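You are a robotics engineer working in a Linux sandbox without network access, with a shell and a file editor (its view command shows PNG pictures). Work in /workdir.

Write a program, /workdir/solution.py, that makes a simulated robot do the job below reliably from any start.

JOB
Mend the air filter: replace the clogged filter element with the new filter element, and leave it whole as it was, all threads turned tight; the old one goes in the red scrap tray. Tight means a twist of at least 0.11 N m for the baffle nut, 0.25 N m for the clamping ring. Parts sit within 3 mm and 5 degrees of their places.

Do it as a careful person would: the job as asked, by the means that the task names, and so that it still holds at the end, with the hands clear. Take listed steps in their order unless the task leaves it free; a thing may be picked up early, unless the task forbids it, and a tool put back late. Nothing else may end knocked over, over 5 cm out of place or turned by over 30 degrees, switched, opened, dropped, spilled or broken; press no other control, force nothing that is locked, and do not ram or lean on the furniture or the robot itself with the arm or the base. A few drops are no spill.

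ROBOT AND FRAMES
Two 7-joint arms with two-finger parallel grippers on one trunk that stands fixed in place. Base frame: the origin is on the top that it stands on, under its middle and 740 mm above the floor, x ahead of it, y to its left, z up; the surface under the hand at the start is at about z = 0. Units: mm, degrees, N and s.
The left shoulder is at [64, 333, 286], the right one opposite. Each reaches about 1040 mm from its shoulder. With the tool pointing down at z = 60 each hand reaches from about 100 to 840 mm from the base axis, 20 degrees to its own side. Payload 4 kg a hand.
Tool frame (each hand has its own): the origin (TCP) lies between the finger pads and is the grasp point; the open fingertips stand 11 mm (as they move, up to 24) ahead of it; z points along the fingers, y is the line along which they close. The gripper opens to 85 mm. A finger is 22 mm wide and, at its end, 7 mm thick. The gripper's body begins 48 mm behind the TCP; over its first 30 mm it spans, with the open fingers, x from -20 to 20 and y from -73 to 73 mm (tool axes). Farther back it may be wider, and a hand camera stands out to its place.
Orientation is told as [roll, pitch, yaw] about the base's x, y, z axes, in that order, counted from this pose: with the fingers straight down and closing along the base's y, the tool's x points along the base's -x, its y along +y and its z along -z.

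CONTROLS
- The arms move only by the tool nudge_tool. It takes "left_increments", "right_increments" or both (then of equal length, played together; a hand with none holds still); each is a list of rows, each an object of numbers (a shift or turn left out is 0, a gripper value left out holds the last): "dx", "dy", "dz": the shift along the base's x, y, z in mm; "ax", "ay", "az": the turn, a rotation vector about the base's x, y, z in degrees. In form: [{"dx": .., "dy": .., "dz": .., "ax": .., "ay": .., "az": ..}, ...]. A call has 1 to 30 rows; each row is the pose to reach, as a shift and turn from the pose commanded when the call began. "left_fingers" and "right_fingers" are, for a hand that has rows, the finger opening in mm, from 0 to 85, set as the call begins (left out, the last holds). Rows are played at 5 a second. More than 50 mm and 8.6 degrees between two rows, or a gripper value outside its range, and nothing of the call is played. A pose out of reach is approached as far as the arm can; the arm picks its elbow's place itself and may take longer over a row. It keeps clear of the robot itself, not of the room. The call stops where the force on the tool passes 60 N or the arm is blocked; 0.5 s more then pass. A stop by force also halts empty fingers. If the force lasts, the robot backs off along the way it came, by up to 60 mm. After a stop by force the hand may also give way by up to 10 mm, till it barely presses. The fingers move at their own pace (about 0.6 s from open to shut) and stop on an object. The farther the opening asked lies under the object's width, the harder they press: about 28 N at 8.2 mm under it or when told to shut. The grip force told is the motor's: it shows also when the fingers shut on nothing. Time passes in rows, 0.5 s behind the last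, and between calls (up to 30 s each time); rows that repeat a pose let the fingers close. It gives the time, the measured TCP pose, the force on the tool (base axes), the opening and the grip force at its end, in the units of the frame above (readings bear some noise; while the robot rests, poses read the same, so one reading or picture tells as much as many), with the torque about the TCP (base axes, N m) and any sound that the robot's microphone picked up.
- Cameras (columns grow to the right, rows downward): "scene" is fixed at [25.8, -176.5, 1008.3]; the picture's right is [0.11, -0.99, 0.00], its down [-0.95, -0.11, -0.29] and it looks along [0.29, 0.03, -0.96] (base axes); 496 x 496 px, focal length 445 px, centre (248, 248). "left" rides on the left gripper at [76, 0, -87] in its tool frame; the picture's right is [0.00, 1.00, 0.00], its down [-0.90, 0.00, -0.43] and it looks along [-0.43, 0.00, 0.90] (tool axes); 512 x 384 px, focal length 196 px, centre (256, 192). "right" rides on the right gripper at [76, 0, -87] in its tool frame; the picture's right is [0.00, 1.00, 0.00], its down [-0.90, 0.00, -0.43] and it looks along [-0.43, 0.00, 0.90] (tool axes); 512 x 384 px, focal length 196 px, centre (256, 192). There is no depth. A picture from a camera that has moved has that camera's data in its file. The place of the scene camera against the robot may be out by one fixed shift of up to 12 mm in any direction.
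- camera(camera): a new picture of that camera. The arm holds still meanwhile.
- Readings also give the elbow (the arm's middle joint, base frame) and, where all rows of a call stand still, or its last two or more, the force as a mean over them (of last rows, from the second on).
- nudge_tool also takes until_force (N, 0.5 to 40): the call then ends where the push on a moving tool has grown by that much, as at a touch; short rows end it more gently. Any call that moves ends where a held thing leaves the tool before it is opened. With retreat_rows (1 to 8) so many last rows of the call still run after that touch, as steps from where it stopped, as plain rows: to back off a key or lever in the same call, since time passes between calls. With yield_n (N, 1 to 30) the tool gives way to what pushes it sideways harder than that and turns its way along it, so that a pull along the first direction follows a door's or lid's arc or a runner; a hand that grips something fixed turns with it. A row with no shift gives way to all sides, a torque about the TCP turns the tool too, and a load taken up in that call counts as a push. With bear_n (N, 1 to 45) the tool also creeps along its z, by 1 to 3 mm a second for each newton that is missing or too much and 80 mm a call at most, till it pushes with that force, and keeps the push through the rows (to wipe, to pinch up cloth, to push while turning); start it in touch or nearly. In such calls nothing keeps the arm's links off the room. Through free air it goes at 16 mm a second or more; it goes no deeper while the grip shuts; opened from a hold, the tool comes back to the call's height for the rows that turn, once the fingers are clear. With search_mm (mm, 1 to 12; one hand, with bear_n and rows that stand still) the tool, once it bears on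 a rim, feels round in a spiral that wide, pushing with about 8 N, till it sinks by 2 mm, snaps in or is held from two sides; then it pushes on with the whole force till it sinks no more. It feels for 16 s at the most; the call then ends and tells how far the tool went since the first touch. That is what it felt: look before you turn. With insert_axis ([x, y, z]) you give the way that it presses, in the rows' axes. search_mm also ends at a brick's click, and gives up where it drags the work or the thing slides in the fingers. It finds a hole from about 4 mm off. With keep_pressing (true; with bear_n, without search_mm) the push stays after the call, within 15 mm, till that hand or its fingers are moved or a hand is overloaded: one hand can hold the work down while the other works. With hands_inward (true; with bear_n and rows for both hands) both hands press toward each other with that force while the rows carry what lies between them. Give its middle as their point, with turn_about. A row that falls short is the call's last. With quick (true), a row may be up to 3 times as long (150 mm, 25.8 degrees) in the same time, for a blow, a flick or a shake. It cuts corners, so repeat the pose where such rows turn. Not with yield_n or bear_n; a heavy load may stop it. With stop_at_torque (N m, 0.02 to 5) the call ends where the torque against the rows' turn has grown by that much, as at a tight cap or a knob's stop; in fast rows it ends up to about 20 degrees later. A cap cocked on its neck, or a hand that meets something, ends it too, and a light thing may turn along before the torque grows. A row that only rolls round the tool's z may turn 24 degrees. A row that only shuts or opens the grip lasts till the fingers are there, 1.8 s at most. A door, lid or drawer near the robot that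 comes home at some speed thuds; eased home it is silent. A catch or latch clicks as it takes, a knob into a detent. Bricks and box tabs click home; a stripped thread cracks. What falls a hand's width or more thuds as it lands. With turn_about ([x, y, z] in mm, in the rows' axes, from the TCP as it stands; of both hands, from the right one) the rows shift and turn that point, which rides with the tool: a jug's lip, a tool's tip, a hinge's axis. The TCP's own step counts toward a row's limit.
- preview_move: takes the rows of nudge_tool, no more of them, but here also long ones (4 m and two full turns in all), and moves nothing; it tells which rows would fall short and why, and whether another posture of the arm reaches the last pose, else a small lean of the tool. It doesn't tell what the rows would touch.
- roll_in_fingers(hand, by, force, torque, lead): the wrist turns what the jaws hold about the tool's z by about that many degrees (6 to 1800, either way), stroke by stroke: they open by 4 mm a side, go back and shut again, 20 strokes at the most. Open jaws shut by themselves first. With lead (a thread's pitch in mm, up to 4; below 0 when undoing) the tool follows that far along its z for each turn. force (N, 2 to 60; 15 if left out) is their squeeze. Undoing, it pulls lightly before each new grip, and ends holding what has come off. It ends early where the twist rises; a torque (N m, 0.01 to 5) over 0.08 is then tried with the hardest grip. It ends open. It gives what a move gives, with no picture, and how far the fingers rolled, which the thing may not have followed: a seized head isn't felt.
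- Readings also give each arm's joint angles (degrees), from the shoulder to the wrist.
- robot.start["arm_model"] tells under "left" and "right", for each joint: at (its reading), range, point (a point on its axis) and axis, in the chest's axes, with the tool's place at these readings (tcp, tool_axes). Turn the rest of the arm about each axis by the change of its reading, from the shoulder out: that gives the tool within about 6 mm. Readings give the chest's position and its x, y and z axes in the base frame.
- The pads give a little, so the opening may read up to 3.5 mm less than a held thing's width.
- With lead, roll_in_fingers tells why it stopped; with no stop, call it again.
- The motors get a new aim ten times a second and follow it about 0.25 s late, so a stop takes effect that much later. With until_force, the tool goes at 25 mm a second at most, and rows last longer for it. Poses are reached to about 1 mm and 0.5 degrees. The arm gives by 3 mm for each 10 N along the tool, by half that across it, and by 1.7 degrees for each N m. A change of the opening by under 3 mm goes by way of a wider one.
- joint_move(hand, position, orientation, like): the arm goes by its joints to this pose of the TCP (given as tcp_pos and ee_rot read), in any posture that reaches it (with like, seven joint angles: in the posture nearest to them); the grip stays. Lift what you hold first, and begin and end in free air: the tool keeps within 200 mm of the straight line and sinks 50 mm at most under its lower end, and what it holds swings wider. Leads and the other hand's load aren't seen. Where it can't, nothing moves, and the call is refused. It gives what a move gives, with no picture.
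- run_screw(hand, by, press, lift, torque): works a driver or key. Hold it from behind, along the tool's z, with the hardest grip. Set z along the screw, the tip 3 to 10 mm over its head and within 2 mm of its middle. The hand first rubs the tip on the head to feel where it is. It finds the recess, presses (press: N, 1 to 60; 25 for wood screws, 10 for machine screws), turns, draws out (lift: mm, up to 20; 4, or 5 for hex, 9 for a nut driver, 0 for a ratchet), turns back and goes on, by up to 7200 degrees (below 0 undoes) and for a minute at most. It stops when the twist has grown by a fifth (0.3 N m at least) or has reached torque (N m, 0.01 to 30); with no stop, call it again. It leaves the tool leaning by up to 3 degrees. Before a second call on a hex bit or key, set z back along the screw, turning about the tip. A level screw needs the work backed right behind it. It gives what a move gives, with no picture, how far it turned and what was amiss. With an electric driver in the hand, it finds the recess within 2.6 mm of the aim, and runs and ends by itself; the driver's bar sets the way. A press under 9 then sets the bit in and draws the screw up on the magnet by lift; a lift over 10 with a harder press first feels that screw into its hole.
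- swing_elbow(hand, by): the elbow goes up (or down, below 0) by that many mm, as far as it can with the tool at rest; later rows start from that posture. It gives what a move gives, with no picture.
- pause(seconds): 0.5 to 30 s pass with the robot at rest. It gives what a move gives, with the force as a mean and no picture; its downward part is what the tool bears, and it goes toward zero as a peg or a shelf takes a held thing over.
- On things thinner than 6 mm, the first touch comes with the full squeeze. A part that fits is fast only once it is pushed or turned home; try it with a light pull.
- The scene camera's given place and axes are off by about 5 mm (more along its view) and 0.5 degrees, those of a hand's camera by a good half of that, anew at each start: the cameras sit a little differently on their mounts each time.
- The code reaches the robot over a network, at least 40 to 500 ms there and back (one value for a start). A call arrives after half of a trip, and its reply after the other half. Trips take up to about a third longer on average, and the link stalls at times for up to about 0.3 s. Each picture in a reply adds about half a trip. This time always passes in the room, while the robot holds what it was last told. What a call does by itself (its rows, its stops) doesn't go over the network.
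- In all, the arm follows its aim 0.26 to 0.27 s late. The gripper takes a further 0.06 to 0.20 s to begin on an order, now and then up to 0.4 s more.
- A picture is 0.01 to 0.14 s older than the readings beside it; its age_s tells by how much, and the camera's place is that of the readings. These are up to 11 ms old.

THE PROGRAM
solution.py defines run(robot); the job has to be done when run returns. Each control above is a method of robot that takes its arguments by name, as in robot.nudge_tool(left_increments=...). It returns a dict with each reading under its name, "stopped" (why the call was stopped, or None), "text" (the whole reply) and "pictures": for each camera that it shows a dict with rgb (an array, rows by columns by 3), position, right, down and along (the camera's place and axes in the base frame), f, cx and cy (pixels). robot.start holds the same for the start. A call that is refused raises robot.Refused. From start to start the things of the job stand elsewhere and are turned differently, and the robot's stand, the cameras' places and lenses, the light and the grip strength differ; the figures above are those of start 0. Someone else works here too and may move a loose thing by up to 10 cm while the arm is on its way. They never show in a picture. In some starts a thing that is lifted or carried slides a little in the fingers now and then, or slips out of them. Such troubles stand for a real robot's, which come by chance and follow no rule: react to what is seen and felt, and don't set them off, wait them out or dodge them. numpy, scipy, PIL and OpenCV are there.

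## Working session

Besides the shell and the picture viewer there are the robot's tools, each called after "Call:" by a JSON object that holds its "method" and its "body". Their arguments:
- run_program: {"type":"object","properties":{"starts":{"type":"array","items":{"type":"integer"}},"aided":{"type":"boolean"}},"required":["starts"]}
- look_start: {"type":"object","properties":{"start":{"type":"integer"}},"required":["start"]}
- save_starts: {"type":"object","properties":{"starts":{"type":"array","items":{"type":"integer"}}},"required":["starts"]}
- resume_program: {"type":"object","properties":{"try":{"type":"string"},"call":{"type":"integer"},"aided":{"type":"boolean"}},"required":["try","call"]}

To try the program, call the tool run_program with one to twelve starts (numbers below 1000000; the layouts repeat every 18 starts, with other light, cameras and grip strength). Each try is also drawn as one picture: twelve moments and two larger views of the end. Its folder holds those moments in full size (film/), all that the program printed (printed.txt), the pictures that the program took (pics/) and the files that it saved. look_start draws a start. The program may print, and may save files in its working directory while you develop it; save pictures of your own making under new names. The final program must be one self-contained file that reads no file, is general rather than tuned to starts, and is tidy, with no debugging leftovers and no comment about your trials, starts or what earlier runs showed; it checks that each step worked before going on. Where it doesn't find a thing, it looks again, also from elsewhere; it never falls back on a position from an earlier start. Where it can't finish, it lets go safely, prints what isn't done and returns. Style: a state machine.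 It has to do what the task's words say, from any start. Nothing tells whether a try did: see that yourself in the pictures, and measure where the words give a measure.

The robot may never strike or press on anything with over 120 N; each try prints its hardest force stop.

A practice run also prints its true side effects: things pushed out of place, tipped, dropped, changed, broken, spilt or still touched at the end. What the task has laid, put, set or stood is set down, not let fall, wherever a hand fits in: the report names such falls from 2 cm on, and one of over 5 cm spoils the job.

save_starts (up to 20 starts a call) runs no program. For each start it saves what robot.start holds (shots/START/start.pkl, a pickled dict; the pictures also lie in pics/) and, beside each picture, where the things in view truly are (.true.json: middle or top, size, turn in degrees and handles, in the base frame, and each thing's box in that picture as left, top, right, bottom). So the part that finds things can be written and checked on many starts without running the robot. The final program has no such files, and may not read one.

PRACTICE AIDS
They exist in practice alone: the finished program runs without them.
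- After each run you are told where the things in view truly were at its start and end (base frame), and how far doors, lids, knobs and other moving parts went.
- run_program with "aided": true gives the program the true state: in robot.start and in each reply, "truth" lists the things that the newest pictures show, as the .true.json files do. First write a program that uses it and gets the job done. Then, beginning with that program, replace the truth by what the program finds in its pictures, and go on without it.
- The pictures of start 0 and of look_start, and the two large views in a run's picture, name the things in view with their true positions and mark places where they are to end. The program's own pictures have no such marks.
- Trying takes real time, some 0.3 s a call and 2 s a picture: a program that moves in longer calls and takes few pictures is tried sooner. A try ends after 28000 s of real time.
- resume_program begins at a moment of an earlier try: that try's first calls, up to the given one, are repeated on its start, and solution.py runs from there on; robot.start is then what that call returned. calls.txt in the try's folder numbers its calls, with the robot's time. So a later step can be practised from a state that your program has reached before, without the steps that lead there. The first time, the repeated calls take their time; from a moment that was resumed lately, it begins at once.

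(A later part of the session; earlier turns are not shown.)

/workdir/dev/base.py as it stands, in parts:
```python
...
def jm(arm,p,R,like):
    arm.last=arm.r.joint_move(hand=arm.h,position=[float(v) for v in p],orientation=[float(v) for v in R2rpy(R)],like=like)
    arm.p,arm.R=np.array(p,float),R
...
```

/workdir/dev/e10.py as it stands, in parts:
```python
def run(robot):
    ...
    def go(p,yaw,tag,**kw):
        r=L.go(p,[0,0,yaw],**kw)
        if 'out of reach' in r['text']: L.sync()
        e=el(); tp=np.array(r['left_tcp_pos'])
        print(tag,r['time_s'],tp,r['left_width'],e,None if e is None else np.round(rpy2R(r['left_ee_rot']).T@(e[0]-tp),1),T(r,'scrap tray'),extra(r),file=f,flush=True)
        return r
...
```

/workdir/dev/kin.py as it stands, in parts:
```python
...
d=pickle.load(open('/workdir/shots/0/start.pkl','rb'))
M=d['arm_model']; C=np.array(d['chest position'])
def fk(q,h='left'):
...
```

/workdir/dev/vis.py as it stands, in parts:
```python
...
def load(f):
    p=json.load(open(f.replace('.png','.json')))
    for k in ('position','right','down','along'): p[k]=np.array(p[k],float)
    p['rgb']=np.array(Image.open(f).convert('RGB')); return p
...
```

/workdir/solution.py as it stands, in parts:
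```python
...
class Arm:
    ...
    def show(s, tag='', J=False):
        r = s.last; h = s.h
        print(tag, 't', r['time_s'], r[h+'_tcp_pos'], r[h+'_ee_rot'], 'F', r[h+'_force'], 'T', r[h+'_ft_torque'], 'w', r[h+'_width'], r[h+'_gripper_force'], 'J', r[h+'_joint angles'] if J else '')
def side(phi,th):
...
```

View /tmp/m.png

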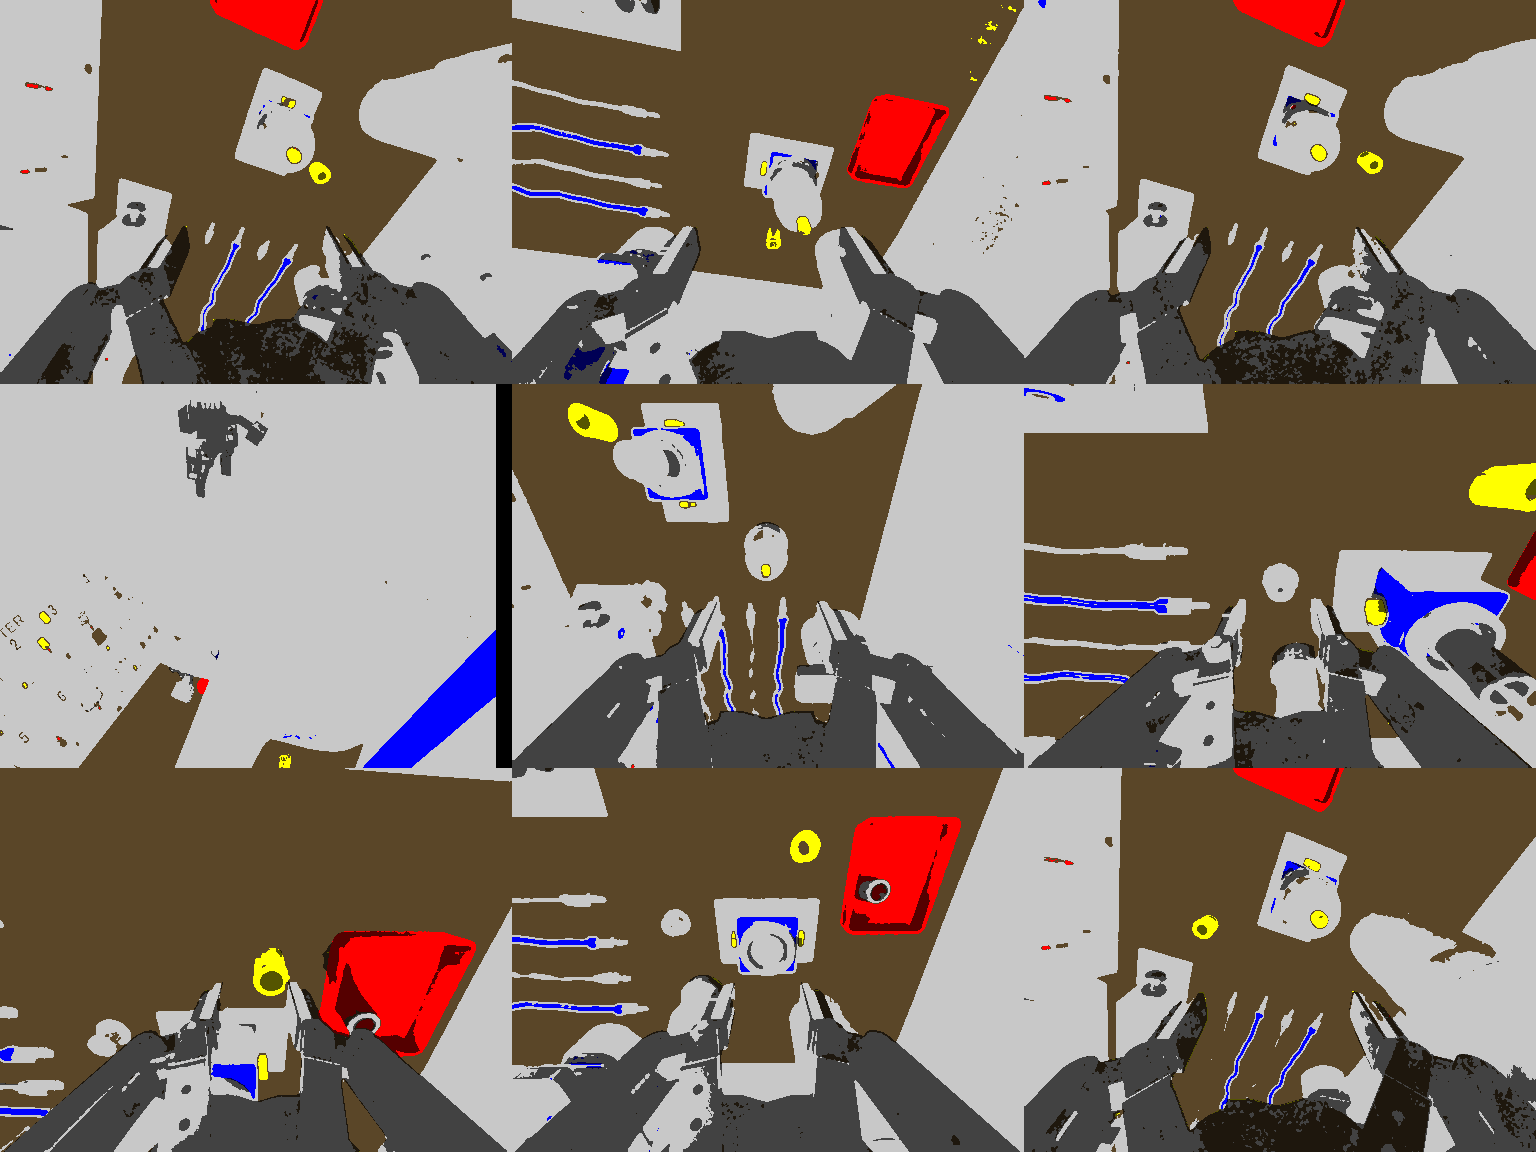

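```bash
cd /workdir && cat > src/a_head.py <<'E'
"""Replaces the element of an air filter.

The left arm undoes the clamping ring, sets bowl, guard and ring aside together,
undoes the baffle nut, lays the clogged element in the scrap tray, and builds the
filter up again round the new element. Units: mm, degrees, N and N m.
"""
import math
from dataclasses import dataclass, replace

import cv2
import numpy as np
from scipy import ndimage
from scipy.optimize import least_squares
from scipy.spatial.transform import Rotation

UP = np.array([0.0, 0.0, 1.0])


class Trouble(Exception):
    """A step did not work."""


# ---------------------------------------------------------------- geometry

def heading(angle):
    return np.array([math.cos(math.radians(angle)), math.sin(math.radians(angle)), 0.0])


def bearing(vector):
    return math.degrees(math.atan2(vector[1], vector[0]))


def wrap(angle):
    return (angle + 180.0) % 360.0 - 180.0


def flat(point):
    return np.array([point[0], point[1], 0.0])


def apart(first, second):
    return math.hypot(first[0] - second[0], first[1] - second[1])


def turned(vector):
    return Rotation.from_rotvec(vector, degrees=True).as_matrix()


def drum(radius, low, high):
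    """Points on both rims of an upright cylinder."""
    angles = np.linspace(0.0, 2.0 * np.pi, 36, endpoint=False)
    return np.array([[radius * math.cos(a), radius * math.sin(a), z] for z in (low, high) for a in angles])


def block(half_x, half_y, low, high):
    return np.array([[sx * half_x, sy * half_y, z] for z in (low, high) for sx in (-1, 1) for sy in (-1, 1)], float)


def placed(bodies, position, yaw=0.0):
    rotation = turned(UP * yaw)
    return [body @ rotation.T + position for body in bodies]


E
cat > src/b_parts.py <<'E'
# ---------------------------------------------------------------- the parts, as convex bodies about their own axis

PLATE = [block(40.0, 55.0, 0.0, 6.0)]
HEAD = [block(31.0, 31.0, 6.0, 56.0), block(11.0, 41.0, 20.0, 44.0), drum(26.0, 56.0, 70.0)]
STACK = [drum(30.0, 0.0, 19.0), drum(22.5, 19.0, 64.0), np.r_[drum(20.0, 64.0, 74.0), drum(14.0, 74.0, 86.0)],
         drum(5.0, 90.0, 103.0)]
NUT = [drum(15.5, 0.0, 4.0), drum(11.4, 4.0, 20.0)]
ELEMENT = [drum(13.0, 0.0, 32.0)]
TRAY = [block(55.0, 45.0, 0.0, 25.0)]

STACK_SEAT = 59.0
ELEMENT_SEAT = 64.0
NUT_SEAT = 96.0


E
cat > src/c_view.py <<'E'
# ---------------------------------------------------------------- pictures

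def ramp(values, low, high):
    return np.clip((values - low) / (high - low), 0.0, 1.0).astype(np.float32)


class View:
    """A picture, its camera's place, and how much each pixel looks like each material."""

    def __init__(self, picture, opening=None, mount=np.zeros(6)):
        self.rgb = picture["rgb"].astype(np.float32)
        self.focal = picture["f"]
        self.centre = np.array([picture["cx"], picture["cy"]]) - 0.5
        self.told = (np.array(picture["position"], float),
                     np.array([picture["right"], picture["down"], picture["along"]], float).T)
        self.remount(mount)
        self.clear = self._unhidden(opening)
        self._tell_materials()

    def remount(self, mount):
        """Corrects the camera's place by a shift and a turn in its own axes."""
        origin, axes = self.told
        self.origin = origin + axes @ mount[:3]
        self.axes = axes @ turned(mount[3:])

    def _unhidden(self, opening):
        rows, columns = np.indices(self.rgb.shape[:2])
        if opening is None:
            return np.ones(rows.shape, np.float32)
        aside = np.abs(columns - self.centre[0]) / self.focal
        below = (rows - self.centre[1]) / self.focal
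        over_fingers = below < 0.07 + 0.6 * np.maximum(0.0, aside - 0.46)
        between_fingers = (aside < opening / 272.0 - 0.03) & (below < 0.55)
        return (over_fingers | between_fingers).astype(np.float32)

    def _tell_materials(self):
        """Colours are judged against the bench's wood, which takes out the camera's cast."""
        logs = np.log(cv2.GaussianBlur(self.rgb, (0, 0), 0.7) + 6.0)
        warm, yellow, light = logs[..., 0] - logs[..., 1], logs[..., 1] - logs[..., 2], logs.mean(axis=2)
        woody = ((light > 4.0) & (warm + yellow > 0.39) & (np.abs(warm - 0.22) < 0.14)
                 & (np.abs(yellow - 0.34) < 0.14))
        if woody.sum() < 200:
            warm, yellow, light = warm - 0.2, yellow - 0.32, light - 4.9
        else:
            counts, warms, yellows = np.histogram2d(warm[woody], yellow[woody], 28, ((0.08, 0.36), (0.2, 0.48)))
            i, j = np.unravel_index(cv2.GaussianBlur(counts, (0, 0), 2.0).argmax(), counts.shape)
            woody &= np.hypot(warm - warms[i], yellow - yellows[j]) < 0.08
            warm, yellow, light = (channel - np.median(channel[woody]) for channel in (warm, yellow, light))
        pale = -0.55 * warm - 0.83 * yellow
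        self.light = light
        self.dark = ramp(-light, 0.95, 1.35)
        self.blue = ramp(pale, 0.45, 0.6)
        self.red = ramp(np.minimum(warm, warm - yellow + 0.1), 0.14, 0.34)
        self.bronze = ramp(np.minimum(yellow, yellow - warm + 0.14), 0.08, 0.2)
        self.grey = ramp(pale, 0.09, 0.21)
        self.wood = 1.0 - np.max([self.dark, self.red, self.bronze, self.grey], axis=0)

    def project(self, points):
        local = (np.asarray(points) - self.origin) @ self.axes
        return self.centre + self.focal * local[..., :2] / np.maximum(local[..., 2:], 1.0)

    def at_height(self, pixel, height):
        ray = self.axes @ np.append((np.asarray(pixel) - self.centre) / self.focal, 1.0)
        return self.origin + ray * (height - self.origin[2]) / min(ray[2], -1e-3)

    @staticmethod
    def sample(image, pixels):
        """The image's values at these pixels, 0 outside it."""
        where = np.moveaxis(pixels[..., ::-1], -1, 0)
        return ndimage.map_coordinates(image, where, order=1, mode="constant")

    def mask(self, bodies, grow=0):
        image = np.zeros(self.rgb.shape[:2], np.uint8)
        for body in bodies:
            hull = cv2.convexHull(np.clip(self.project(body), -4000, 4000).astype(np.float32))
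            cv2.fillConvexPoly(image, np.round(hull * 16).astype(np.int32), 1, shift=4)
        if grow:
            image = cv2.dilate(image, cv2.getStructuringElement(cv2.MORPH_ELLIPSE, (2 * grow + 1,) * 2))
        return image > 0

    def outline(self, bodies, hidden_by=()):
        """Points on the visible outline of these bodies, with its outward normals in the picture."""
        shapes = [self.project(body).astype(np.float32) for body in list(bodies) + list(hidden_by)]
        hulls = [cv2.convexHull(shape, returnPoints=False).ravel() for shape in shapes]
        points, normals = [], []
        for index, body in enumerate(bodies):
            shape, hull = shapes[index], hulls[index]
            others = [(shapes[k][hulls[k]], 0.0 if k < len(bodies) else -3.0)
                      for k in range(len(shapes)) if k != index]
            for start, end in zip(hull, np.roll(hull, -1)):
                side = shape[end] - shape[start]
                length = float(np.hypot(*side))
                if not 1e-3 < length < 2000.0:
                    continue
                count = max(1, round(length / 2.0))
                for share in (np.arange(count) + 0.5) / count:
                    pixel = tuple(float(v) for v in shape[start] + share * side)
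                    if all(cv2.pointPolygonTest(other, pixel, True) < margin for other, margin in others):
                        points.append(body[start] + share * (body[end] - body[start]))
                        normals.append([side[1] / length, -side[0] / length])
        return np.reshape(points, (-1, 3)), np.reshape(normals, (-1, 2))

    def edges(self, points, normals, material, reach):
        """Where the material ends along each normal: pixels, and which of them were found."""
        pixels = self.project(points)
        steps = np.arange(-reach - 2.5, reach + 2.6, 0.5)
        lines = pixels[:, None] + steps[:, None] * normals[:, None]
        drop = ndimage.correlate1d(self.sample(material, lines), [0.2] * 5 + [0.0] + [-0.2] * 5, mode="nearest")
        best = (drop - 0.02 * np.abs(steps))[:, 5:-5].argmax(axis=1) + 5
        found = drop[np.arange(len(best)), best] > 0.4
        across = np.linspace(-2.5, 2.5, 11)
        lines = pixels[:, None] + (steps[best][:, None] + across)[..., None] * normals[:, None]
        colours = np.stack([self.sample(self.rgb[..., k], lines) for k in range(3)], axis=-1)
        inner, outer = colours[:, :2].mean(axis=1), colours[:, -2:].mean(axis=1)
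        contrast = inner - outer
        share = np.einsum("nkc,nc->nk", colours - outer[:, None], contrast)
        share /= np.maximum((contrast ** 2).sum(axis=1), 1.0)[:, None]
        offsets = steps[best] + np.clip(5.5 * (np.clip(share, -0.2, 1.2).mean(axis=1) - 0.5), -1.5, 1.5)
        found &= self.sample(self.clear, lines).min(axis=1) > 0.99
        return pixels + offsets[:, None] * normals, found


E
cat > /tmp/t3.py <<'E'
import sys,glob,json
exec(''.join(open(f'src/{n}.py').read() for n in ('a_head','b_parts','c_view')))
sys.path.insert(0,'dev'); import vis
np.set_printoptions(precision=2,suppress=True,linewidth=200)
FY={i:[t for t in json.load(open(f'shots/{i}/pics/000_scene.true.json'))['things'] if t['name']=='clamping ring'][0]['centre'][1] for i in range(18)}
def fit(views,c,free):
    x=np.r_[c[:2],0,np.zeros(6),0,0,0,0,0]  # x y yaw mount bias dhx dhy dz_top dz_bot
    for reach in (6,3,2,2):
        obs=[]
        for v in views:
            v.remount(x[3:9]); pos=flat(x)
            P,N=v.outline(placed(PLATE,pos,x[2]),placed(HEAD,pos,x[2])+placed(STACK,pos+UP*STACK_SEAT))
            uv,ok=v.edges(P,N,v.grey,reach); obs.append(((P[ok]-pos)@turned(UP*x[2]),N[ok],uv[ok]))
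        def res(x):
            out=[]
            for v,(P,N,uv) in zip(views,obs):
                v.remount(x[3:9]); Q=P*[1+x[10]/40,1+x[11]/55,1]+np.outer(np.where(P[:,2]>3,x[12],x[13]),UP)
                out.append(((v.project(Q@turned(UP*x[2]).T+flat(x))-uv)*N).sum(1)+x[9])
            return np.concatenate(out+[x[3:6]/3*0.6,x[6:9]/0.3*0.6,x[9:]*free])
        x=least_squares(res,x,loss='soft_l1',f_scale=0.3).x
    r=res(x)[:-11]
    return x,len(r),np.median(abs(r))
for free in ([1,100,100,100,100],[1,.3,.3,.3,.3]):
  for d in sorted(glob.glob('runs/011_start*')):
    s=int(d.split('start')[1]); fs=sorted(glob.glob(d+'/pics/*left.png'))[1:5]
    views=[View(vis.load(f),85) for f in fs]
    x,n,m=fit(views,np.array([202,FY[s]+2]),np.array(free)); x[:2]-=[200,FY[s]]
    print(s,x[:3],x[3:9],x[9:],n,round(m,2))
E
time python3 /tmp/t3.py
```

```text
1 [-2.35  3.48 -1.52] [-0.93 -1.8  25.26  1.2   0.04  1.43] [-0.15 -0.    0.    0.    0.  ] 335 0.19
10 [-4.85  3.54 -1.32] [-2.72 -3.47 21.98  0.72  0.05  1.7 ] [ 0.28 -0.    0.    0.    0.  ] 313 0.14
13 [-3.03  3.32 -0.95] [-5.49 -2.44 27.42  1.28  0.87  1.42] [-0.08 -0.    0.    0.    0.  ] 338 0.19
14 [-1.85  3.55 -1.26] [-1.64 11.   37.04  4.55  0.54  1.46] [-1. -0.  0.  0. -0.] 333 0.22
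15 [-4.13  0.91 -0.12] [-0.71 -2.93 15.85  0.66  0.12  0.57] [ 1.06 -0.    0.   -0.    0.  ] 299 0.16
16 [ 0.31  4.45 -0.1 ] [ 2.3  -2.12  5.1  -0.32 -0.15  0.15] [-0.68 -0.    0.   -0.    0.  ] 256 0.18
2 [-2.64  2.65 -1.71] [-1.86 -1.61 23.98  1.63  0.19  1.7 ] [-0.63 -0.    0.    0.   -0.  ] 337 0.22
3 [ 0.13  4.11 -0.27] [-1.09 -0.06  0.6  -0.45 -0.52  0.01] [-0.29 -0.    0.   -0.    0.  ] 254 0.21
5 [-1.14  2.98 -0.91] [-2.26 -3.45 23.14  1.08  0.51  1.52] [-0.28 -0.    0.    0.    0.  ] 334 0.13
8 [-3.18  2.36 -2.32] [-4.01 -2.97 24.94  0.81  0.28  2.46] [ 0.01 -0.    0.    0.    0.  ] 340 0.22
1 [0.88 1.32 0.35] [ 2.4  -2.03 -3.1   0.02 -0.12 -0.74] [ 0.05  0.06  1.65 -0.69  0.26] 186 0.09
10 [-0.29 -1.02  1.28] [ 0.99 -1.02 -0.66  0.36 -0.03 -1.35] [-0.05 -0.21  4.05 -0.07  0.03] 196 0.11
13 [-0.3  2.7 -0.3] [-0.03 -3.47 -0.78 -0.09 -0.02  0.04] [ 0.38 -0.2   1.12 -0.39  0.35] 199 0.09
14 [-0.25  0.15 -0.28] [ 3.74 -2.52 -2.01 -0.05 -0.1  -0.16] [ 0.44  0.37  0.99 -1.4   0.7 ] 186 0.07
15 [-0.06 -0.36 -0.08] [ 0.83 -3.37  2.97 -0.01 -0.14  0.14] [ 0.28 -1.58  3.73 -0.17  3.67] 227 0.16
16 [ 0.46 -2.43 -0.03] [ 1.89 -1.56  6.41 -0.18 -0.02  0.06] [-0.14 -0.96  2.39  0.09  0.97] 191 0.11
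2 [ 0.27 -2.49  0.29] [ 2.45 -3.41 -8.97  0.06 -0.14 -0.75] [ 0.27  0.12  3.52 -0.43  0.08] 183 0.13
3 [ 0.07  4.57 -0.21] [-1.51 -0.08  0.53 -0.48 -0.46 -0.  ] [-0.07 -0.13 -0.55 -0.95  1.86] 254 0.15
5 [1.34 2.04 0.15] [ 2.56 -3.7  -1.67 -0.02 -0.03 -0.06] [ 0.11 -0.49  1.72 -0.37  0.19] 203 0.1
8 [ 0.15  2.25 -0.31] [ 2.57 -2.3  -0.65 -0.12 -0.44 -0.22] [ 0.5  -0.32  0.6  -1.51  1.44] 211 0.2
real	0m5.680s
user	0m5.368s
sys	0m0.266s
```

```bash
cd /workdir && cat > dev/lib.py <<'E'
import sys,glob,json,pickle,os
from PIL import Image,ImageDraw
exec(''.join(open(f).read() for f in sorted(glob.glob('/workdir/src/*.py'))))
sys.path.insert(0,'/workdir/dev'); import vis
np.set_printoptions(precision=2,suppress=True,linewidth=200)
def truth0(i,name):
    for cam in ('scene','left','right'):
        for t in json.load(open(f'/workdir/shots/{i%18}/pics/000_{cam}.true.json'))['things']:
            if t['name']==name: return t
FY={i:truth0(i,'clamping ring')['centre'][1] for i in range(18)}
def tile(v,centre,half,s,dots=()):
    u0,v0=int(centre[0]-half),int(centre[1]-half)
    im=Image.fromarray(v.rgb.astype(np.uint8)).crop((u0,v0,u0+2*half,v0+2*half)).resize((2*half*s,2*half*s),Image.BICUBIC); d=ImageDraw.Draw(im)
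    for uv,col in dots:
        for a in (np.reshape(uv,(-1,2))+0.5-[u0,v0])*s: d.rectangle([a[0]-.5,a[1]-.5,a[0]+.5,a[1]+.5],fill=col)
    return im
def sheet(ims,cols,out='/tmp/m.png'):
    w=max(i.width for i in ims);h=max(i.height for i in ims)
    W=Image.new('RGB',(w*cols,h*((len(ims)+cols-1)//cols)))
    for k,i in enumerate(ims): W.paste(i,(w*(k%cols),h*(k//cols)))
    W.save(out)
E
cat > /tmp/t4.py <<'E'
exec(open('/workdir/dev/lib.py').read())
ims=[]
for s in (3,):
  for f in sorted(glob.glob(f'runs/011_start{s}/pics/*left.png'))[1:5]:
    v=View(vis.load(f),85); pos=np.array([200,FY[s],0.])
    P,N=v.outline(placed(PLATE,pos),placed(HEAD,pos)+placed(STACK,pos+UP*STACK_SEAT)); uv,ok=v.edges(P,N,v.grey,5)
    ims.append(tile(v,v.project(pos),60,4,[(v.project(P),'lime'),(uv[ok],'red')]))
sheet(ims,2)
E
python3 /tmp/t4.py
```

```text
(no output)
```

View /tmp/m.png

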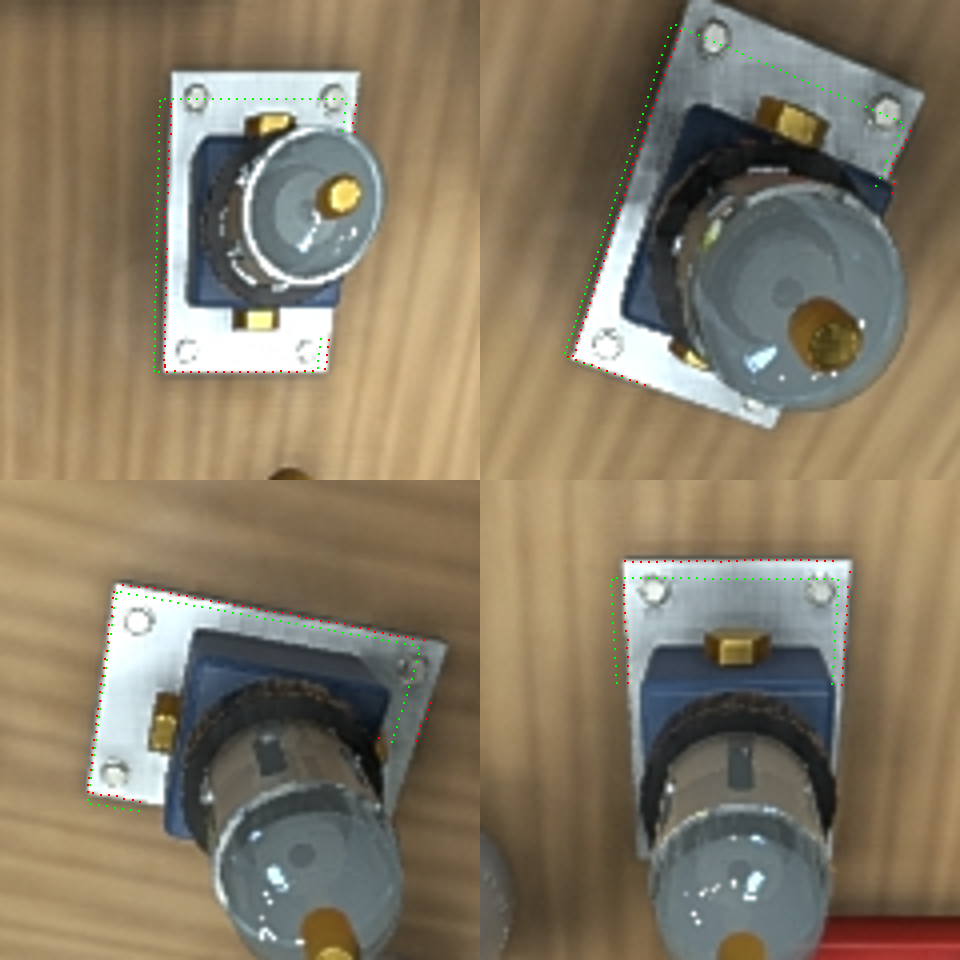

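```bash
cd /workdir && sed -i 's/block(40.0, 55.0, 0.0, 6.0)/block(40.0, 60.0, 0.0, 6.0)/' src/b_parts.py && sed -i 's#x\[11\]/55#x[11]/60#; s/for reach in (6,3,2,2)/for reach in (8,5,3,2,2)/' /tmp/t3.py && python3 /tmp/t3.py
```

```text
1 [ 0.23  0.03 -0.23] [ 2.44 -1.56  0.91  0.1  -0.25 -0.13] [-0.25 -0.    0.   -0.    0.  ] 369 0.2
10 [-1.56  0.6  -0.07] [ 1.   -1.32  1.64  0.26 -0.34  0.04] [-0.34 -0.    0.   -0.    0.  ] 361 0.11
13 [-0.4  -0.05  0.02] [-2.02 -2.35  2.45  0.14  0.4   0.01] [-0.05 -0.    0.   -0.    0.  ] 367 0.15
14 [-0.34 -0.82 -0.28] [ 3.28 -3.11  1.25 -0.16 -0.02  0.05] [ 0.16  0.   -0.   -0.    0.  ] 366 0.19
15 [-0.14 -0.64 -0.04] [ 0.68 -4.31  2.   -0.16 -0.07  0.09] [-0.77 -0.    0.   -0.    0.  ] 365 0.18
16 [ 0.28 -0.57 -0.12] [ 2.75 -1.58  5.55 -0.2  -0.25  0.19] [-0.71 -0.    0.   -0.    0.  ] 341 0.16
2 [-0.19 -1.38 -0.01] [ 1.15 -2.25 -3.6   0.26  0.07 -0.36] [-0.16  0.   -0.   -0.    0.  ] 360 0.19
3 [ 0.23 -1.    0.06] [-2.53  0.53  1.56 -0.34 -0.17 -0.22] [-0.38  0.   -0.   -0.    0.  ] 370 0.12
5 [ 1.16 -0.63  0.27] [ 2.14 -3.17 -1.67  0.02  0.04 -0.01] [-0.25 -0.    0.   -0.    0.  ] 364 0.23
8 [-0.04 -1.25 -0.32] [ 1.46 -0.98  0.69  0.09 -0.24 -0.12] [-0.04 -0.    0.   -0.    0.  ] 362 0.14
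1 [ 0.15  0.07 -0.31] [ 2.84 -1.32 -0.01  0.08 -0.38 -0.05] [ 0.04 -0.16 -0.01 -1.02  3.2 ] 369 0.1
10 [-1.6   0.6  -0.09] [ 1.12 -0.76  0.61  0.3  -0.39  0.05] [-0.18  0.01  0.16 -0.8   2.56] 361 0.08
13 [-0.65  0.19 -0.26] [-1.39 -1.43  0.91  0.17  0.16  0.28] [ 0.28 -0.11 -0.   -0.43  6.06] 367 0.12
14 [-0.47 -0.64 -0.31] [ 3.29 -2.96  0.73 -0.2  -0.07  0.07] [ 0.31  0.13 -0.03 -0.44  3.59] 365 0.15
15 [-0.23 -0.44 -0.08] [ 0.57 -3.2   1.11 -0.1  -0.13  0.22] [ 0.03 -0.87 -0.8  -0.41  6.19] 370 0.11
16 [ 0.28 -0.6  -0.09] [ 2.54 -1.38  4.89 -0.22 -0.21  0.17] [-0.42 -0.31 -0.21 -0.06  1.71] 342 0.14
2 [-0.47 -0.96 -0.06] [ 0.84 -3.31 -0.85  0.25 -0.01 -0.15] [ 0.1   0.05 -0.08 -4.79  2.6 ] 362 0.15
3 [ 0.19 -0.9   0.07] [-2.74  0.64  1.6  -0.35 -0.17 -0.18] [-0.19 -0.07 -0.13 -0.83  2.62] 371 0.12
5 [ 1.09 -0.67  0.2 ] [ 2.31 -3.27 -1.75  0.02 -0.02  0.03] [-0.15  0.11  0.21 -1.68  0.72] 364 0.14
8 [-0.08 -1.07 -0.36] [ 1.13 -0.49  0.82  0.15 -0.23 -0.02] [ 0.18 -0.18 -0.2  -0.56  3.73] 362 0.12
```

```bash
cd /workdir && cat > src/e_hand.py <<'E'
# ---------------------------------------------------------------- moving a hand

@dataclass(frozen=True)
class Pose:
    """The TCP, the turn about the vertical, and the lean about the fingers' closing line."""
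    at: np.ndarray
    yaw: float
    tilt: float = 0.0

    def axes(self):
        return turned(UP * self.yaw) @ turned([0.0, self.tilt, 0.0]) @ np.diag([-1.0, 1.0, -1.0])

    def raised(self, by):
        return replace(self, at=self.at + UP * by)

    def level(self, height):
        return replace(self, at=flat(self.at) + UP * height)

    def numbers(self):
        return np.r_[self.at, self.yaw, self.tilt]


def between(start, end, step=45.0, turn=8.0):
    """Evenly spaced poses after start, up to end."""
    change = end.numbers() - start.numbers()
    count = max(1, math.ceil(max(np.linalg.norm(change[:3]) / step, math.hypot(*change[3:]) / turn) - 1e-6))
    rows = start.numbers() + np.outer(np.arange(1, count + 1) / count, change)
    return [Pose(row[:3], row[3], row[4]) for row in rows]


class Lost(Trouble):
    """What the hand held has left it."""


class Hand:
    def __init__(self, robot, side):
        self.robot, self.side = robot, side
        self.reply = robot.start
        self.aim = Pose(self.read("tcp_pos"), self.read("ee_rot")[2], self.read("ee_rot")[1])
        self.opening = float(self.read("width"))
        joints = np.array(robot.start["arm_model"][side]["point"]) + robot.start["chest position"]
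        self.shoulder = np.r_[joints[0, :2], joints[1, 2]]

    def read(self, name):
        return np.array(self.reply[f"{self.side}_{name}"], float)

    def measured(self):
        _, tilt, yaw = self.read("ee_rot")
        return Pose(self.read("tcp_pos"), self.aim.yaw + wrap(yaw - self.aim.yaw), tilt)

    def _rows(self, poses):
        rows = []
        for pose in poses:
            turn = Rotation.from_matrix(pose.axes() @ self.aim.axes().T).as_rotvec(degrees=True)
            rows.append(self._row(pose.at - self.aim.at, turn))
        return rows

    @staticmethod
    def _row(shift, turn):
        return dict(zip(("dx", "dy", "dz", "ax", "ay", "az"), map(float, np.r_[shift, turn])))

    def _nudge(self, rows, **options):
        self.reply = self.robot.nudge_tool(**{f"{self.side}_increments": rows}, **options)

    def play(self, poses, fingers=None, **options):
        """Runs through the poses. True if a touch or twist that was asked for ended it."""
        if fingers is not None:
            self.opening = options[f"{self.side}_fingers"] = float(fingers)
        poses = list(poses)
        while poses:
            count = 1
            while count < min(30, len(poses)) and abs(poses[count].yaw - self.aim.yaw) < 165.0:
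                count += 1
            batch, poses = poses[:count], poses[count:]
            self._nudge(self._rows(batch), **options)
            stop = self.reply["stopped"]
            if stop or "out of reach" in self.reply["text"]:
                self.aim = self._got_to(batch) if stop and "asked" in stop else self.measured()
                if stop and "left the tool" in stop:
                    raise Lost("the part slipped out of the fingers")
                if stop and "asked" in stop:
                    return True
                raise Trouble(stop or "a pose was out of the arm's reach")
            self.aim = batch[-1]
        return False

    def _got_to(self, poses):
        line = [pose for start, end in zip([self.aim] + poses, poses) for pose in between(start, end, 0.2, 0.2)]
        yaw = self.read("ee_rot")[2]
        return min(line, key=lambda pose: math.hypot(np.linalg.norm(pose.at - self.read("tcp_pos")),
                                                     wrap(pose.yaw - yaw)))

    def go(self, pose, step=45.0, turn=8.0, rest=0, **options):
        return self.play(between(self.aim, pose, step, turn) + [pose] * rest, **options)

    def can_follow(self, poses):
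        """Whether the arm gets through these poses without meeting a limit or the robot itself."""
        line = [pose for start, end in zip([self.aim] + poses, poses) for pose in between(start, end, 400.0, 80.0)]
        try:
            reply = self.robot.preview_move(**{f"{self.side}_increments": self._rows(line)})
        except self.robot.Refused:
            return False
        return "fall short" not in reply["text"]

    def jump(self, pose, like):
        """Goes by the joints, for a change of the wrist's posture."""
        try:
            self.reply = self.robot.joint_move(hand=self.side, position=[float(v) for v in pose.at],
                                               orientation=[0.0, float(pose.tilt), float(wrap(pose.yaw))],
                                               like=[float(v) for v in like])
        except self.robot.Refused as refusal:
            raise Trouble(str(refusal)) from None
        self.aim = pose
        if self.reply["stopped"]:
            self.aim = self.measured()
            raise Trouble(self.reply["stopped"])

    def settle(self, within=0.6, tries=5):
        """Trims the commanded pose until the measured one is where it was meant to be."""
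        for _ in range(tries):
            shift = self.aim.at - self.read("tcp_pos")
            axes = Rotation.from_euler("xyz", self.read("ee_rot"), degrees=True).as_matrix() @ np.diag([-1, 1, -1])
            turn = Rotation.from_matrix(self.aim.axes() @ axes.T).as_rotvec(degrees=True)
            if math.hypot(*shift[:2]) < within and abs(shift[2]) < 1.2 and np.linalg.norm(turn) < 0.7:
                return
            self._nudge([self._row(0.7 * np.clip(shift, -5, 5), 0.7 * np.clip(turn, -3, 3))] * 2)
            if self.reply["stopped"]:
                self.aim = self.measured()
                raise (Lost if "left the tool" in self.reply["stopped"] else Trouble)(self.reply["stopped"])

    def fingers(self, opening, rest=3):
        """Sets the fingers and gives the width that they come to."""
        self.play([self.aim] * rest, fingers=opening)
        return float(self.read("width"))

    def wait(self, seconds=0.5):
        self.reply = self.robot.pause(seconds=seconds)

    def force(self):
        self.wait(0.8)
        return self.read("mean force")

    def twist(self, axis, samples=6):
        """The mean torque on the tool about the vertical through axis."""
        total = 0.0
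        for _ in range(samples):
            self.wait()
            lever = (self.read("tcp_pos") - axis) / 1000.0
            total += self.read("ft_torque")[2] + np.cross(lever, self.read("mean force"))[2]
        return total / samples


E
cat > dev/e12.py <<'E'
def run(robot):
    L=Hand(robot,'left'); R=Hand(robot,'right'); f=open('log.txt','w')
    c=flat([t for t in robot.start['truth'] if t['name']=='clamping ring'][0]['centre'])
    R.go(Pose(np.array([130,-720,430.]),-45)); print(R.read('joint angles'),R.read('elbow'),file=f)
    for off,z,yaw in [((70,130),330,20),((40,110),300,100),((10,30),205,100),((0,20),205,180),((0,20),205,255),((60,40),205,10),((60,60),205,55),((0,20),205,140),((0,20),205,220),((20,130),300,200),((100,130),150,160)]:
        p=Pose(c+[off[0],off[1],z],yaw)
        ok=L.can_follow([p])
        print(off,z,yaw,ok,end=' ',file=f)
        if ok:
            L.go(p,rest=2); robot.camera(camera='left'); print(L.read('joint angles'),end='',file=f)
        print(file=f)
E
cat src/*.py dev/e12.py > solution.py
```

```text
(no output)
```

Call:
{"method": "run_program", "body": {"starts": [16,10,5,2], "aided": true}}

```text
start 16: the program ran to its end; ended at 31 s after 30 calls; force stops 0; side effects: none; picture: runs/016_start16/film.png
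truly, at the start (base frame, mm): new filter element middle [306.0, -266.0, 16.0], turned -92.0 degrees; filter bowl middle [200.0, -350.0, 111.0], turned -90.0 degrees; bowl guard middle [200.0, -350.0, 97.0], turned -90.0 degrees; baffle nut middle [200.0, -350.0, 106.0], turned -90.0 degrees; clamping ring middle [200.0, -350.0, 68.0], turned -90.0 degrees; red scrap tray top [260.0, -485.0, 4.0], turned -90.0 degrees; leaflet middle [524.0, -349.0, 133.0], turned -91.0 degrees; scrap tray middle [260.0, -485.0, 13.0], turned -90.0 degrees; piping chart middle [544.0, 100.0, 133.0], turned -90.0 degrees
truly, at the end (base frame, mm): new filter element middle [306.0, -266.0, 16.0], turned -92.0 degrees; filter bowl middle [200.0, -350.0, 111.0], turned -90.0 degrees; bowl guard middle [200.0, -350.0, 97.0], turned -90.0 degrees; baffle nut middle [200.0, -350.0, 106.0], turned -90.0 degrees; clamping ring middle [200.0, -350.0, 68.0], turned -90.0 degrees; clogged filter element middle [200.0, -350.0, 80.0], turned -90.0 degrees; red scrap tray top [260.0, -485.0, 4.0], turned -90.0 degrees; black tube plug middle [241.0, -144.0, 7.0], turned -90.0 degrees; blue tube plug middle [189.0, -153.0, 7.0], turned -90.0 degrees; black tube plug middle [137.0, -141.0, 7.0], turned -90.0 degrees; leaflet middle [524.0, -349.0, 133.0], turned -91.0 degrees; blue tube plug middle [85.0, -151.0, 7.0], turned -90.0 degrees; scrap tray middle [260.0, -485.0, 13.0], turned -90.0 degrees; piping chart middle [544.0, 100.0, 133.0], turned -90.0 degrees

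start 10: the program ran to its end; ended at 34 s after 30 calls; force stops 0; side effects: none; picture: runs/016_start10/film.png
truly, at the start (base frame, mm): new filter element middle [74.0, -202.0, 16.0], turned -51.0 degrees; filter bowl middle [200.0, -200.0, 111.0], turned -90.0 degrees; bowl guard middle [200.0, -200.0, 97.0], turned -90.0 degrees; baffle nut middle [200.0, -200.0, 106.0], turned -90.0 degrees; clamping ring middle [200.0, -200.0, 68.0], turned -90.0 degrees; red scrap tray top [260.0, -335.0, 4.0], turned -90.0 degrees; leaflet middle [529.0, -195.0, 133.0], turned -90.0 degrees; scrap tray middle [260.0, -335.0, 13.0], turned -90.0 degrees
truly, at the end (base frame, mm): new filter element middle [74.0, -202.0, 16.0], turned -51.0 degrees; filter bowl middle [200.0, -200.0, 111.0], turned -90.0 degrees; bowl guard middle [200.0, -200.0, 97.0], turned -90.0 degrees; baffle nut middle [200.0, -200.0, 106.0], turned -90.0 degrees; clamping ring middle [200.0, -200.0, 68.0], turned -90.0 degrees; clogged filter element middle [200.0, -200.0, 80.0], turned -90.0 degrees; red scrap tray top [260.0, -335.0, 4.0], turned -90.0 degrees; black tube plug middle [241.0, 6.0, 7.0], turned -90.0 degrees; blue tube plug middle [189.0, -3.0, 7.0], turned -90.0 degrees; black tube plug middle [137.0, 9.0, 7.0], turned -90.0 degrees; leaflet middle [529.0, -195.0, 133.0], turned -90.0 degrees; blue tube plug middle [85.0, -1.0, 7.0], turned -90.0 degrees; scrap tray middle [260.0, -335.0, 13.0], turned -90.0 degrees; piping chart middle [544.0, 250.0, 133.0], turned -90.0 degrees; leaflet middle [419.0, -120.0, -197.0], turned -90.0 degrees

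start 5: the program ran to its end; ended at 26 s after 30 calls; force stops 0; side effects: none; picture: runs/016_start5/film.png
truly, at the start (base frame, mm): new filter element middle [346.0, -195.0, 16.0], turned -116.0 degrees; filter bowl middle [200.0, -250.0, 111.0], turned -90.0 degrees; bowl guard middle [200.0, -250.0, 97.0], turned -90.0 degrees; baffle nut middle [200.0, -250.0, 106.0], turned -90.0 degrees; clamping ring middle [200.0, -250.0, 68.0], turned -90.0 degrees; clogged filter element middle [200.0, -250.0, 80.0], turned -90.0 degrees; red scrap tray top [260.0, -385.0, 4.0], turned -90.0 degrees; scrap tray middle [260.0, -385.0, 13.0], turned -90.0 degrees; leaflet middle [537.0, -258.0, 133.0], turned -90.0 degrees
truly, at the end (base frame, mm): new filter element middle [346.0, -195.0, 16.0], turned -116.0 degrees; filter bowl middle [200.0, -250.0, 111.0], turned -90.0 degrees; bowl guard middle [200.0, -250.0, 97.0], turned -90.0 degrees; baffle nut middle [200.0, -250.0, 106.0], turned -90.0 degrees; clamping ring middle [200.0, -250.0, 68.0], turned -90.0 degrees; clogged filter element middle [200.0, -250.0, 80.0], turned -90.0 degrees; red scrap tray top [260.0, -385.0, 4.0], turned -90.0 degrees; black tube plug middle [241.0, -44.0, 7.0], turned -90.0 degrees; blue tube plug middle [189.0, -53.0, 7.0], turned -90.0 degrees; black tube plug middle [137.0, -41.0, 7.0], turned -90.0 degrees; blue tube plug middle [85.0, -51.0, 7.0], turned -90.0 degrees; leaflet middle [537.0, -258.0, 133.0], turned -90.0 degrees; scrap tray middle [260.0, -385.0, 13.0], turned -90.0 degrees; piping chart middle [544.0, 200.0, 133.0], turned -90.0 degrees; leaflet middle [419.0, -170.0, -197.0], turned -90.0 degrees

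start 2: the program ran to its end; ended at 27 s after 30 calls; force stops 0; side effects: none; picture: runs/016_start2/film.png
truly, at the start (base frame, mm): new filter element middle [116.0, -214.0, 16.0], turned 102.0 degrees; filter bowl middle [200.0, -250.0, 111.0], turned -90.0 degrees; bowl guard middle [200.0, -250.0, 97.0], turned -90.0 degrees; baffle nut middle [200.0, -250.0, 106.0], turned -90.0 degrees; clamping ring middle [200.0, -250.0, 68.0], turned -90.0 degrees; red scrap tray top [260.0, -385.0, 4.0], turned -90.0 degrees; scrap tray middle [260.0, -385.0, 13.0], turned -90.0 degrees; leaflet middle [530.0, -256.0, 133.0], turned -91.0 degrees
truly, at the end (base frame, mm): new filter element middle [116.0, -214.0, 16.0], turned 102.0 degrees; filter bowl middle [200.0, -250.0, 111.0], turned -90.0 degrees; bowl guard middle [200.0, -250.0, 97.0], turned -90.0 degrees; baffle nut middle [200.0, -250.0, 106.0], turned -90.0 degrees; clamping ring middle [200.0, -250.0, 68.0], turned -90.0 degrees; clogged filter element middle [200.0, -250.0, 80.0], turned -90.0 degrees; red scrap tray top [260.0, -385.0, 4.0], turned -90.0 degrees; black tube plug middle [241.0, -44.0, 7.0], turned -90.0 degrees; blue tube plug middle [189.0, -53.0, 7.0], turned -90.0 degrees; black tube plug middle [137.0, -41.0, 7.0], turned -90.0 degrees; leaflet middle [530.0, -256.0, 133.0], turned -91.0 degrees; blue tube plug middle [85.0, -51.0, 7.0], turned -90.0 degrees; scrap tray middle [260.0, -385.0, 13.0], turned -90.0 degrees; piping chart middle [544.0, 200.0, 133.0], turned -90.0 degrees; leaflet middle [419.0, -170.0, -197.0], turned -90.0 degrees
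```

```bash
cd /workdir && cat runs/016_start16/log.txt runs/016_start5/log.txt; python3 -c "
exec(open('dev/lib.py').read()); print(FY)"
```

```text
[ -39.8   14.5   55.8   73.   -12.2   98.5 -132. ] [ 140.5 -406.6  692.3]
(70, 130) 330 20 True [69.9 41.2  3.1 41.8 -2.3 97.  92. ]
(40, 110) 300 100 True [ 79.3  42.5  18.5  46.  -12.6  92.9  13.9]
(10, 30) 205 100 True [ 81.2  56.6  16.8  34.5 -14.1  89.9   8.3]
(0, 20) 205 180 True [ 84.7  59.4  29.7  30.2 -25.5  93.5 -70.3]
(0, 20) 205 255 True [  86.4   60.2   37.6   30.3  -32.1   94.6 -143.3]
(60, 40) 205 10 False 
(60, 60) 205 55 False 
(0, 20) 205 140 True [ 83.1  59.3  22.6  29.1 -19.2  93.4 -32.3]
(0, 20) 205 220 True [  85.8   59.9   34.4   30.2  -29.2   94.3 -109.1]
(20, 130) 300 200 True [ 87.8  39.2  32.7  54.9 -20.1  90.5 -81.6]
(100, 130) 150 160 True [ 76.6  47.5  22.4  65.1 -17.4  70.4 -35.1]
[ -45.2   13.7   48.4   72.1  -10.5   98.7 -134. ] [ 128.3 -410.2  692.6]
(70, 130) 330 20 True [66.8 25.4  3.3 69.1 -1.5 85.5 96.4]
(40, 110) 300 100 True [81.4 27.7 21.1 72.4 -9.7 81.6 18.8]
(10, 30) 205 100 True [ 83.8  40.4  18.1  68.1 -12.1  73.4  13.6]
(0, 20) 205 180 True [ 94.1  44.1  37.9  66.3 -25.9  77.6 -58.8]
(0, 20) 205 255 True [ 100.2   48.    53.6   67.1  -37.4   81.6 -126.7]
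(60, 40) 205 10 False 
(60, 60) 205 55 False 
(0, 20) 205 140 True [ 89.3  42.3  27.5  66.3 -18.8  75.5 -23.5]
(0, 20) 205 220 True [ 97.8  45.8  46.5  67.3 -31.9  79.  -95. ]
(20, 130) 300 200 True [ 99.5  27.8  47.7  79.3 -20.4  81.6 -72.1]
(100, 130) 150 160 True [ 82.1  38.   33.4  88.4 -22.9  60.4 -22.9]
{0: -250.0, 1: -250.0, 2: -250.0, 3: -250.0, 4: -250.0, 5: -250.0, 6: -250.0, 7: -300.0, 8: -200.0, 9: -250.0, 10: -200.0, 11: -300.0, 12: -250.0, 13: -250.0, 14: -300.0, 15: -250.0, 16: -350.0, 17: -250.0}
```

```bash
cd /workdir && cat > /tmp/t3.py <<'E'
exec(open('/workdir/dev/lib.py').read())
NIP=[drum(5.0,149,162)]
def fit(views,c,free,verbose=False):
    x=np.r_[c[:2],0,np.zeros(6),np.zeros(9)]  # x y yaw mount bias dhx dhy dz_top dz_bot df k1 nipdz nipbias
    f0=views[0].focal
    for reach in (8,5,3,2,2):
        obs=[]
        for v in views:
            v.remount(x[3:9]); pos=flat(x)
            P,N=v.outline(placed(PLATE,pos,x[2]),placed(HEAD,pos,x[2])+placed(STACK,pos+UP*STACK_SEAT))
            uv,ok=v.edges(P,N,v.grey,reach); obs.append((v,(P[ok]-pos)@turned(UP*x[2]),N[ok],uv[ok],0))
            P,N=v.outline(placed(NIP,pos,x[2]))
            uv,ok=v.edges(P,N,v.bronze,reach); obs.append((v,(P[ok]-pos)@turned(UP*x[2]),N[ok],uv[ok],1))
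        def parts(x):
            out=[]
            for v,P,N,uv,k in obs:
                v.remount(x[3:9])
                Q=P+UP*x[16] if k else P*[1+x[10]/40,1+x[11]/60,1]+np.outer(np.where(P[:,2]>3,x[12],x[13]),UP)
                d=v.project(Q@turned(UP*x[2]).T+flat(x))-v.centre; d=d*(1+x[14]/100+x[15]/100*(d**2).sum(1,keepdims=True)/f0**2)
                out.append(((d+v.centre-uv)*N).sum(1)+x[17 if k else 9])
            return out
        x=least_squares(lambda x:np.concatenate(parts(x)+[x[3:6]/3*0.6,x[6:9]/0.3*0.6,x[9:]*free]),x,loss='soft_l1',f_scale=0.3).x
    r=parts(x)
    if verbose: print('    ',[ (np.round(np.linalg.lstsq(o[2],q,rcond=None)[0],2).tolist(),len(q)) for o,q in zip(obs,r) if len(q)>4])
    r=np.concatenate(r); return x,len(r),np.median(abs(r))
for free in ([1,100,100,.3,.3,100,100,.3,1],[1,.3,.3,.3,.3,.3,.3,.3,1]):
  for d in sorted(glob.glob('runs/016_start*')):
    s=int(d.split('start')[1]); fs=sorted(glob.glob(d+'/pics/*left.png'))[1:]
    views=[View(vis.load(f),85) for f in fs]
    x,n,m=fit(views,np.array([202,FY[s]+2]),np.array(free),free[1]==100 and s==5); x[:2]-=[200,FY[s]]
    print(s,x[:3],x[3:9],x[9:],n,round(m,2))
E
time python3 /tmp/t3.py
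```

```text
10 [-0.82  0.53  0.29] [-0.82 -2.58  1.33  0.02  0.04 -0.2 ] [-0.41  0.   -0.    0.94  2.81  0.   -0.   -3.1  -0.56] 1087 0.19
16 [ 0.41 -0.5   0.09] [ 0.92 -0.07  5.12 -0.01  0.09  0.12] [-0.48 -0.    0.   -0.13  5.67  0.   -0.   -3.59 -0.47] 1082 0.17
2 [-0.44 -0.83  0.04] [-0.31 -2.83 -5.35 -0.    0.15 -0.11] [ 0.09  0.   -0.   -0.11  6.77 -0.   -0.   -2.88 -0.78] 1031 0.14
     [([-0.15, -0.01], 78), ([-0.3, -0.01], 40), ([0.2, 0.08], 101), ([0.37, -0.18], 40), ([-0.09, 0.11], 93), ([-0.47, 0.07], 42), ([0.04, 0.31], 106), ([0.02, 0.33], 44), ([0.06, -0.15], 80), ([0.21, -0.19], 46), ([0.18, 0.03], 103), ([0.04, -0.11], 44), ([-0.03, 0.05], 89), ([-0.11, 0.0], 44), ([-0.09, -0.09], 59), ([-0.31, 0.03], 71)]
5 [ 1.06 -0.02  0.17] [ 1.22 -2.2  -1.38  0.13  0.07  0.23] [-0.23  0.   -0.    0.05  5.7  -0.   -0.   -3.24 -0.61] 1080 0.19
10 [-0.81  0.51  0.29] [-0.77 -2.2   0.15  0.14  0.04 -0.22] [-0.03 -0.58 -0.59  0.36  2.35  0.71  0.03 -3.   -0.54] 1084 0.19
16 [ 0.43 -0.54  0.13] [ 0.99 -0.34  6.56 -0.05  0.09  0.09] [-0.18 -0.59 -0.53  0.07  5.08 -0.3  -0.34 -3.83 -0.52] 1080 0.17
2 [-0.45 -0.83  0.07] [-0.12 -3.55 -0.5  -0.16  0.13 -0.12] [ 0.4  -0.54 -0.69  0.23  6.31 -1.52 -0.3  -3.25 -0.77] 965 0.15
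5 [0.99 0.04 0.16] [ 1.54 -2.57  3.13 -0.04  0.01  0.25] [ 0.09 -0.49 -0.79  1.33  6.38 -1.68 -0.27 -2.93 -0.66] 1052 0.14
real	0m8.697s
user	0m15.455s
sys	0m0.195s
```

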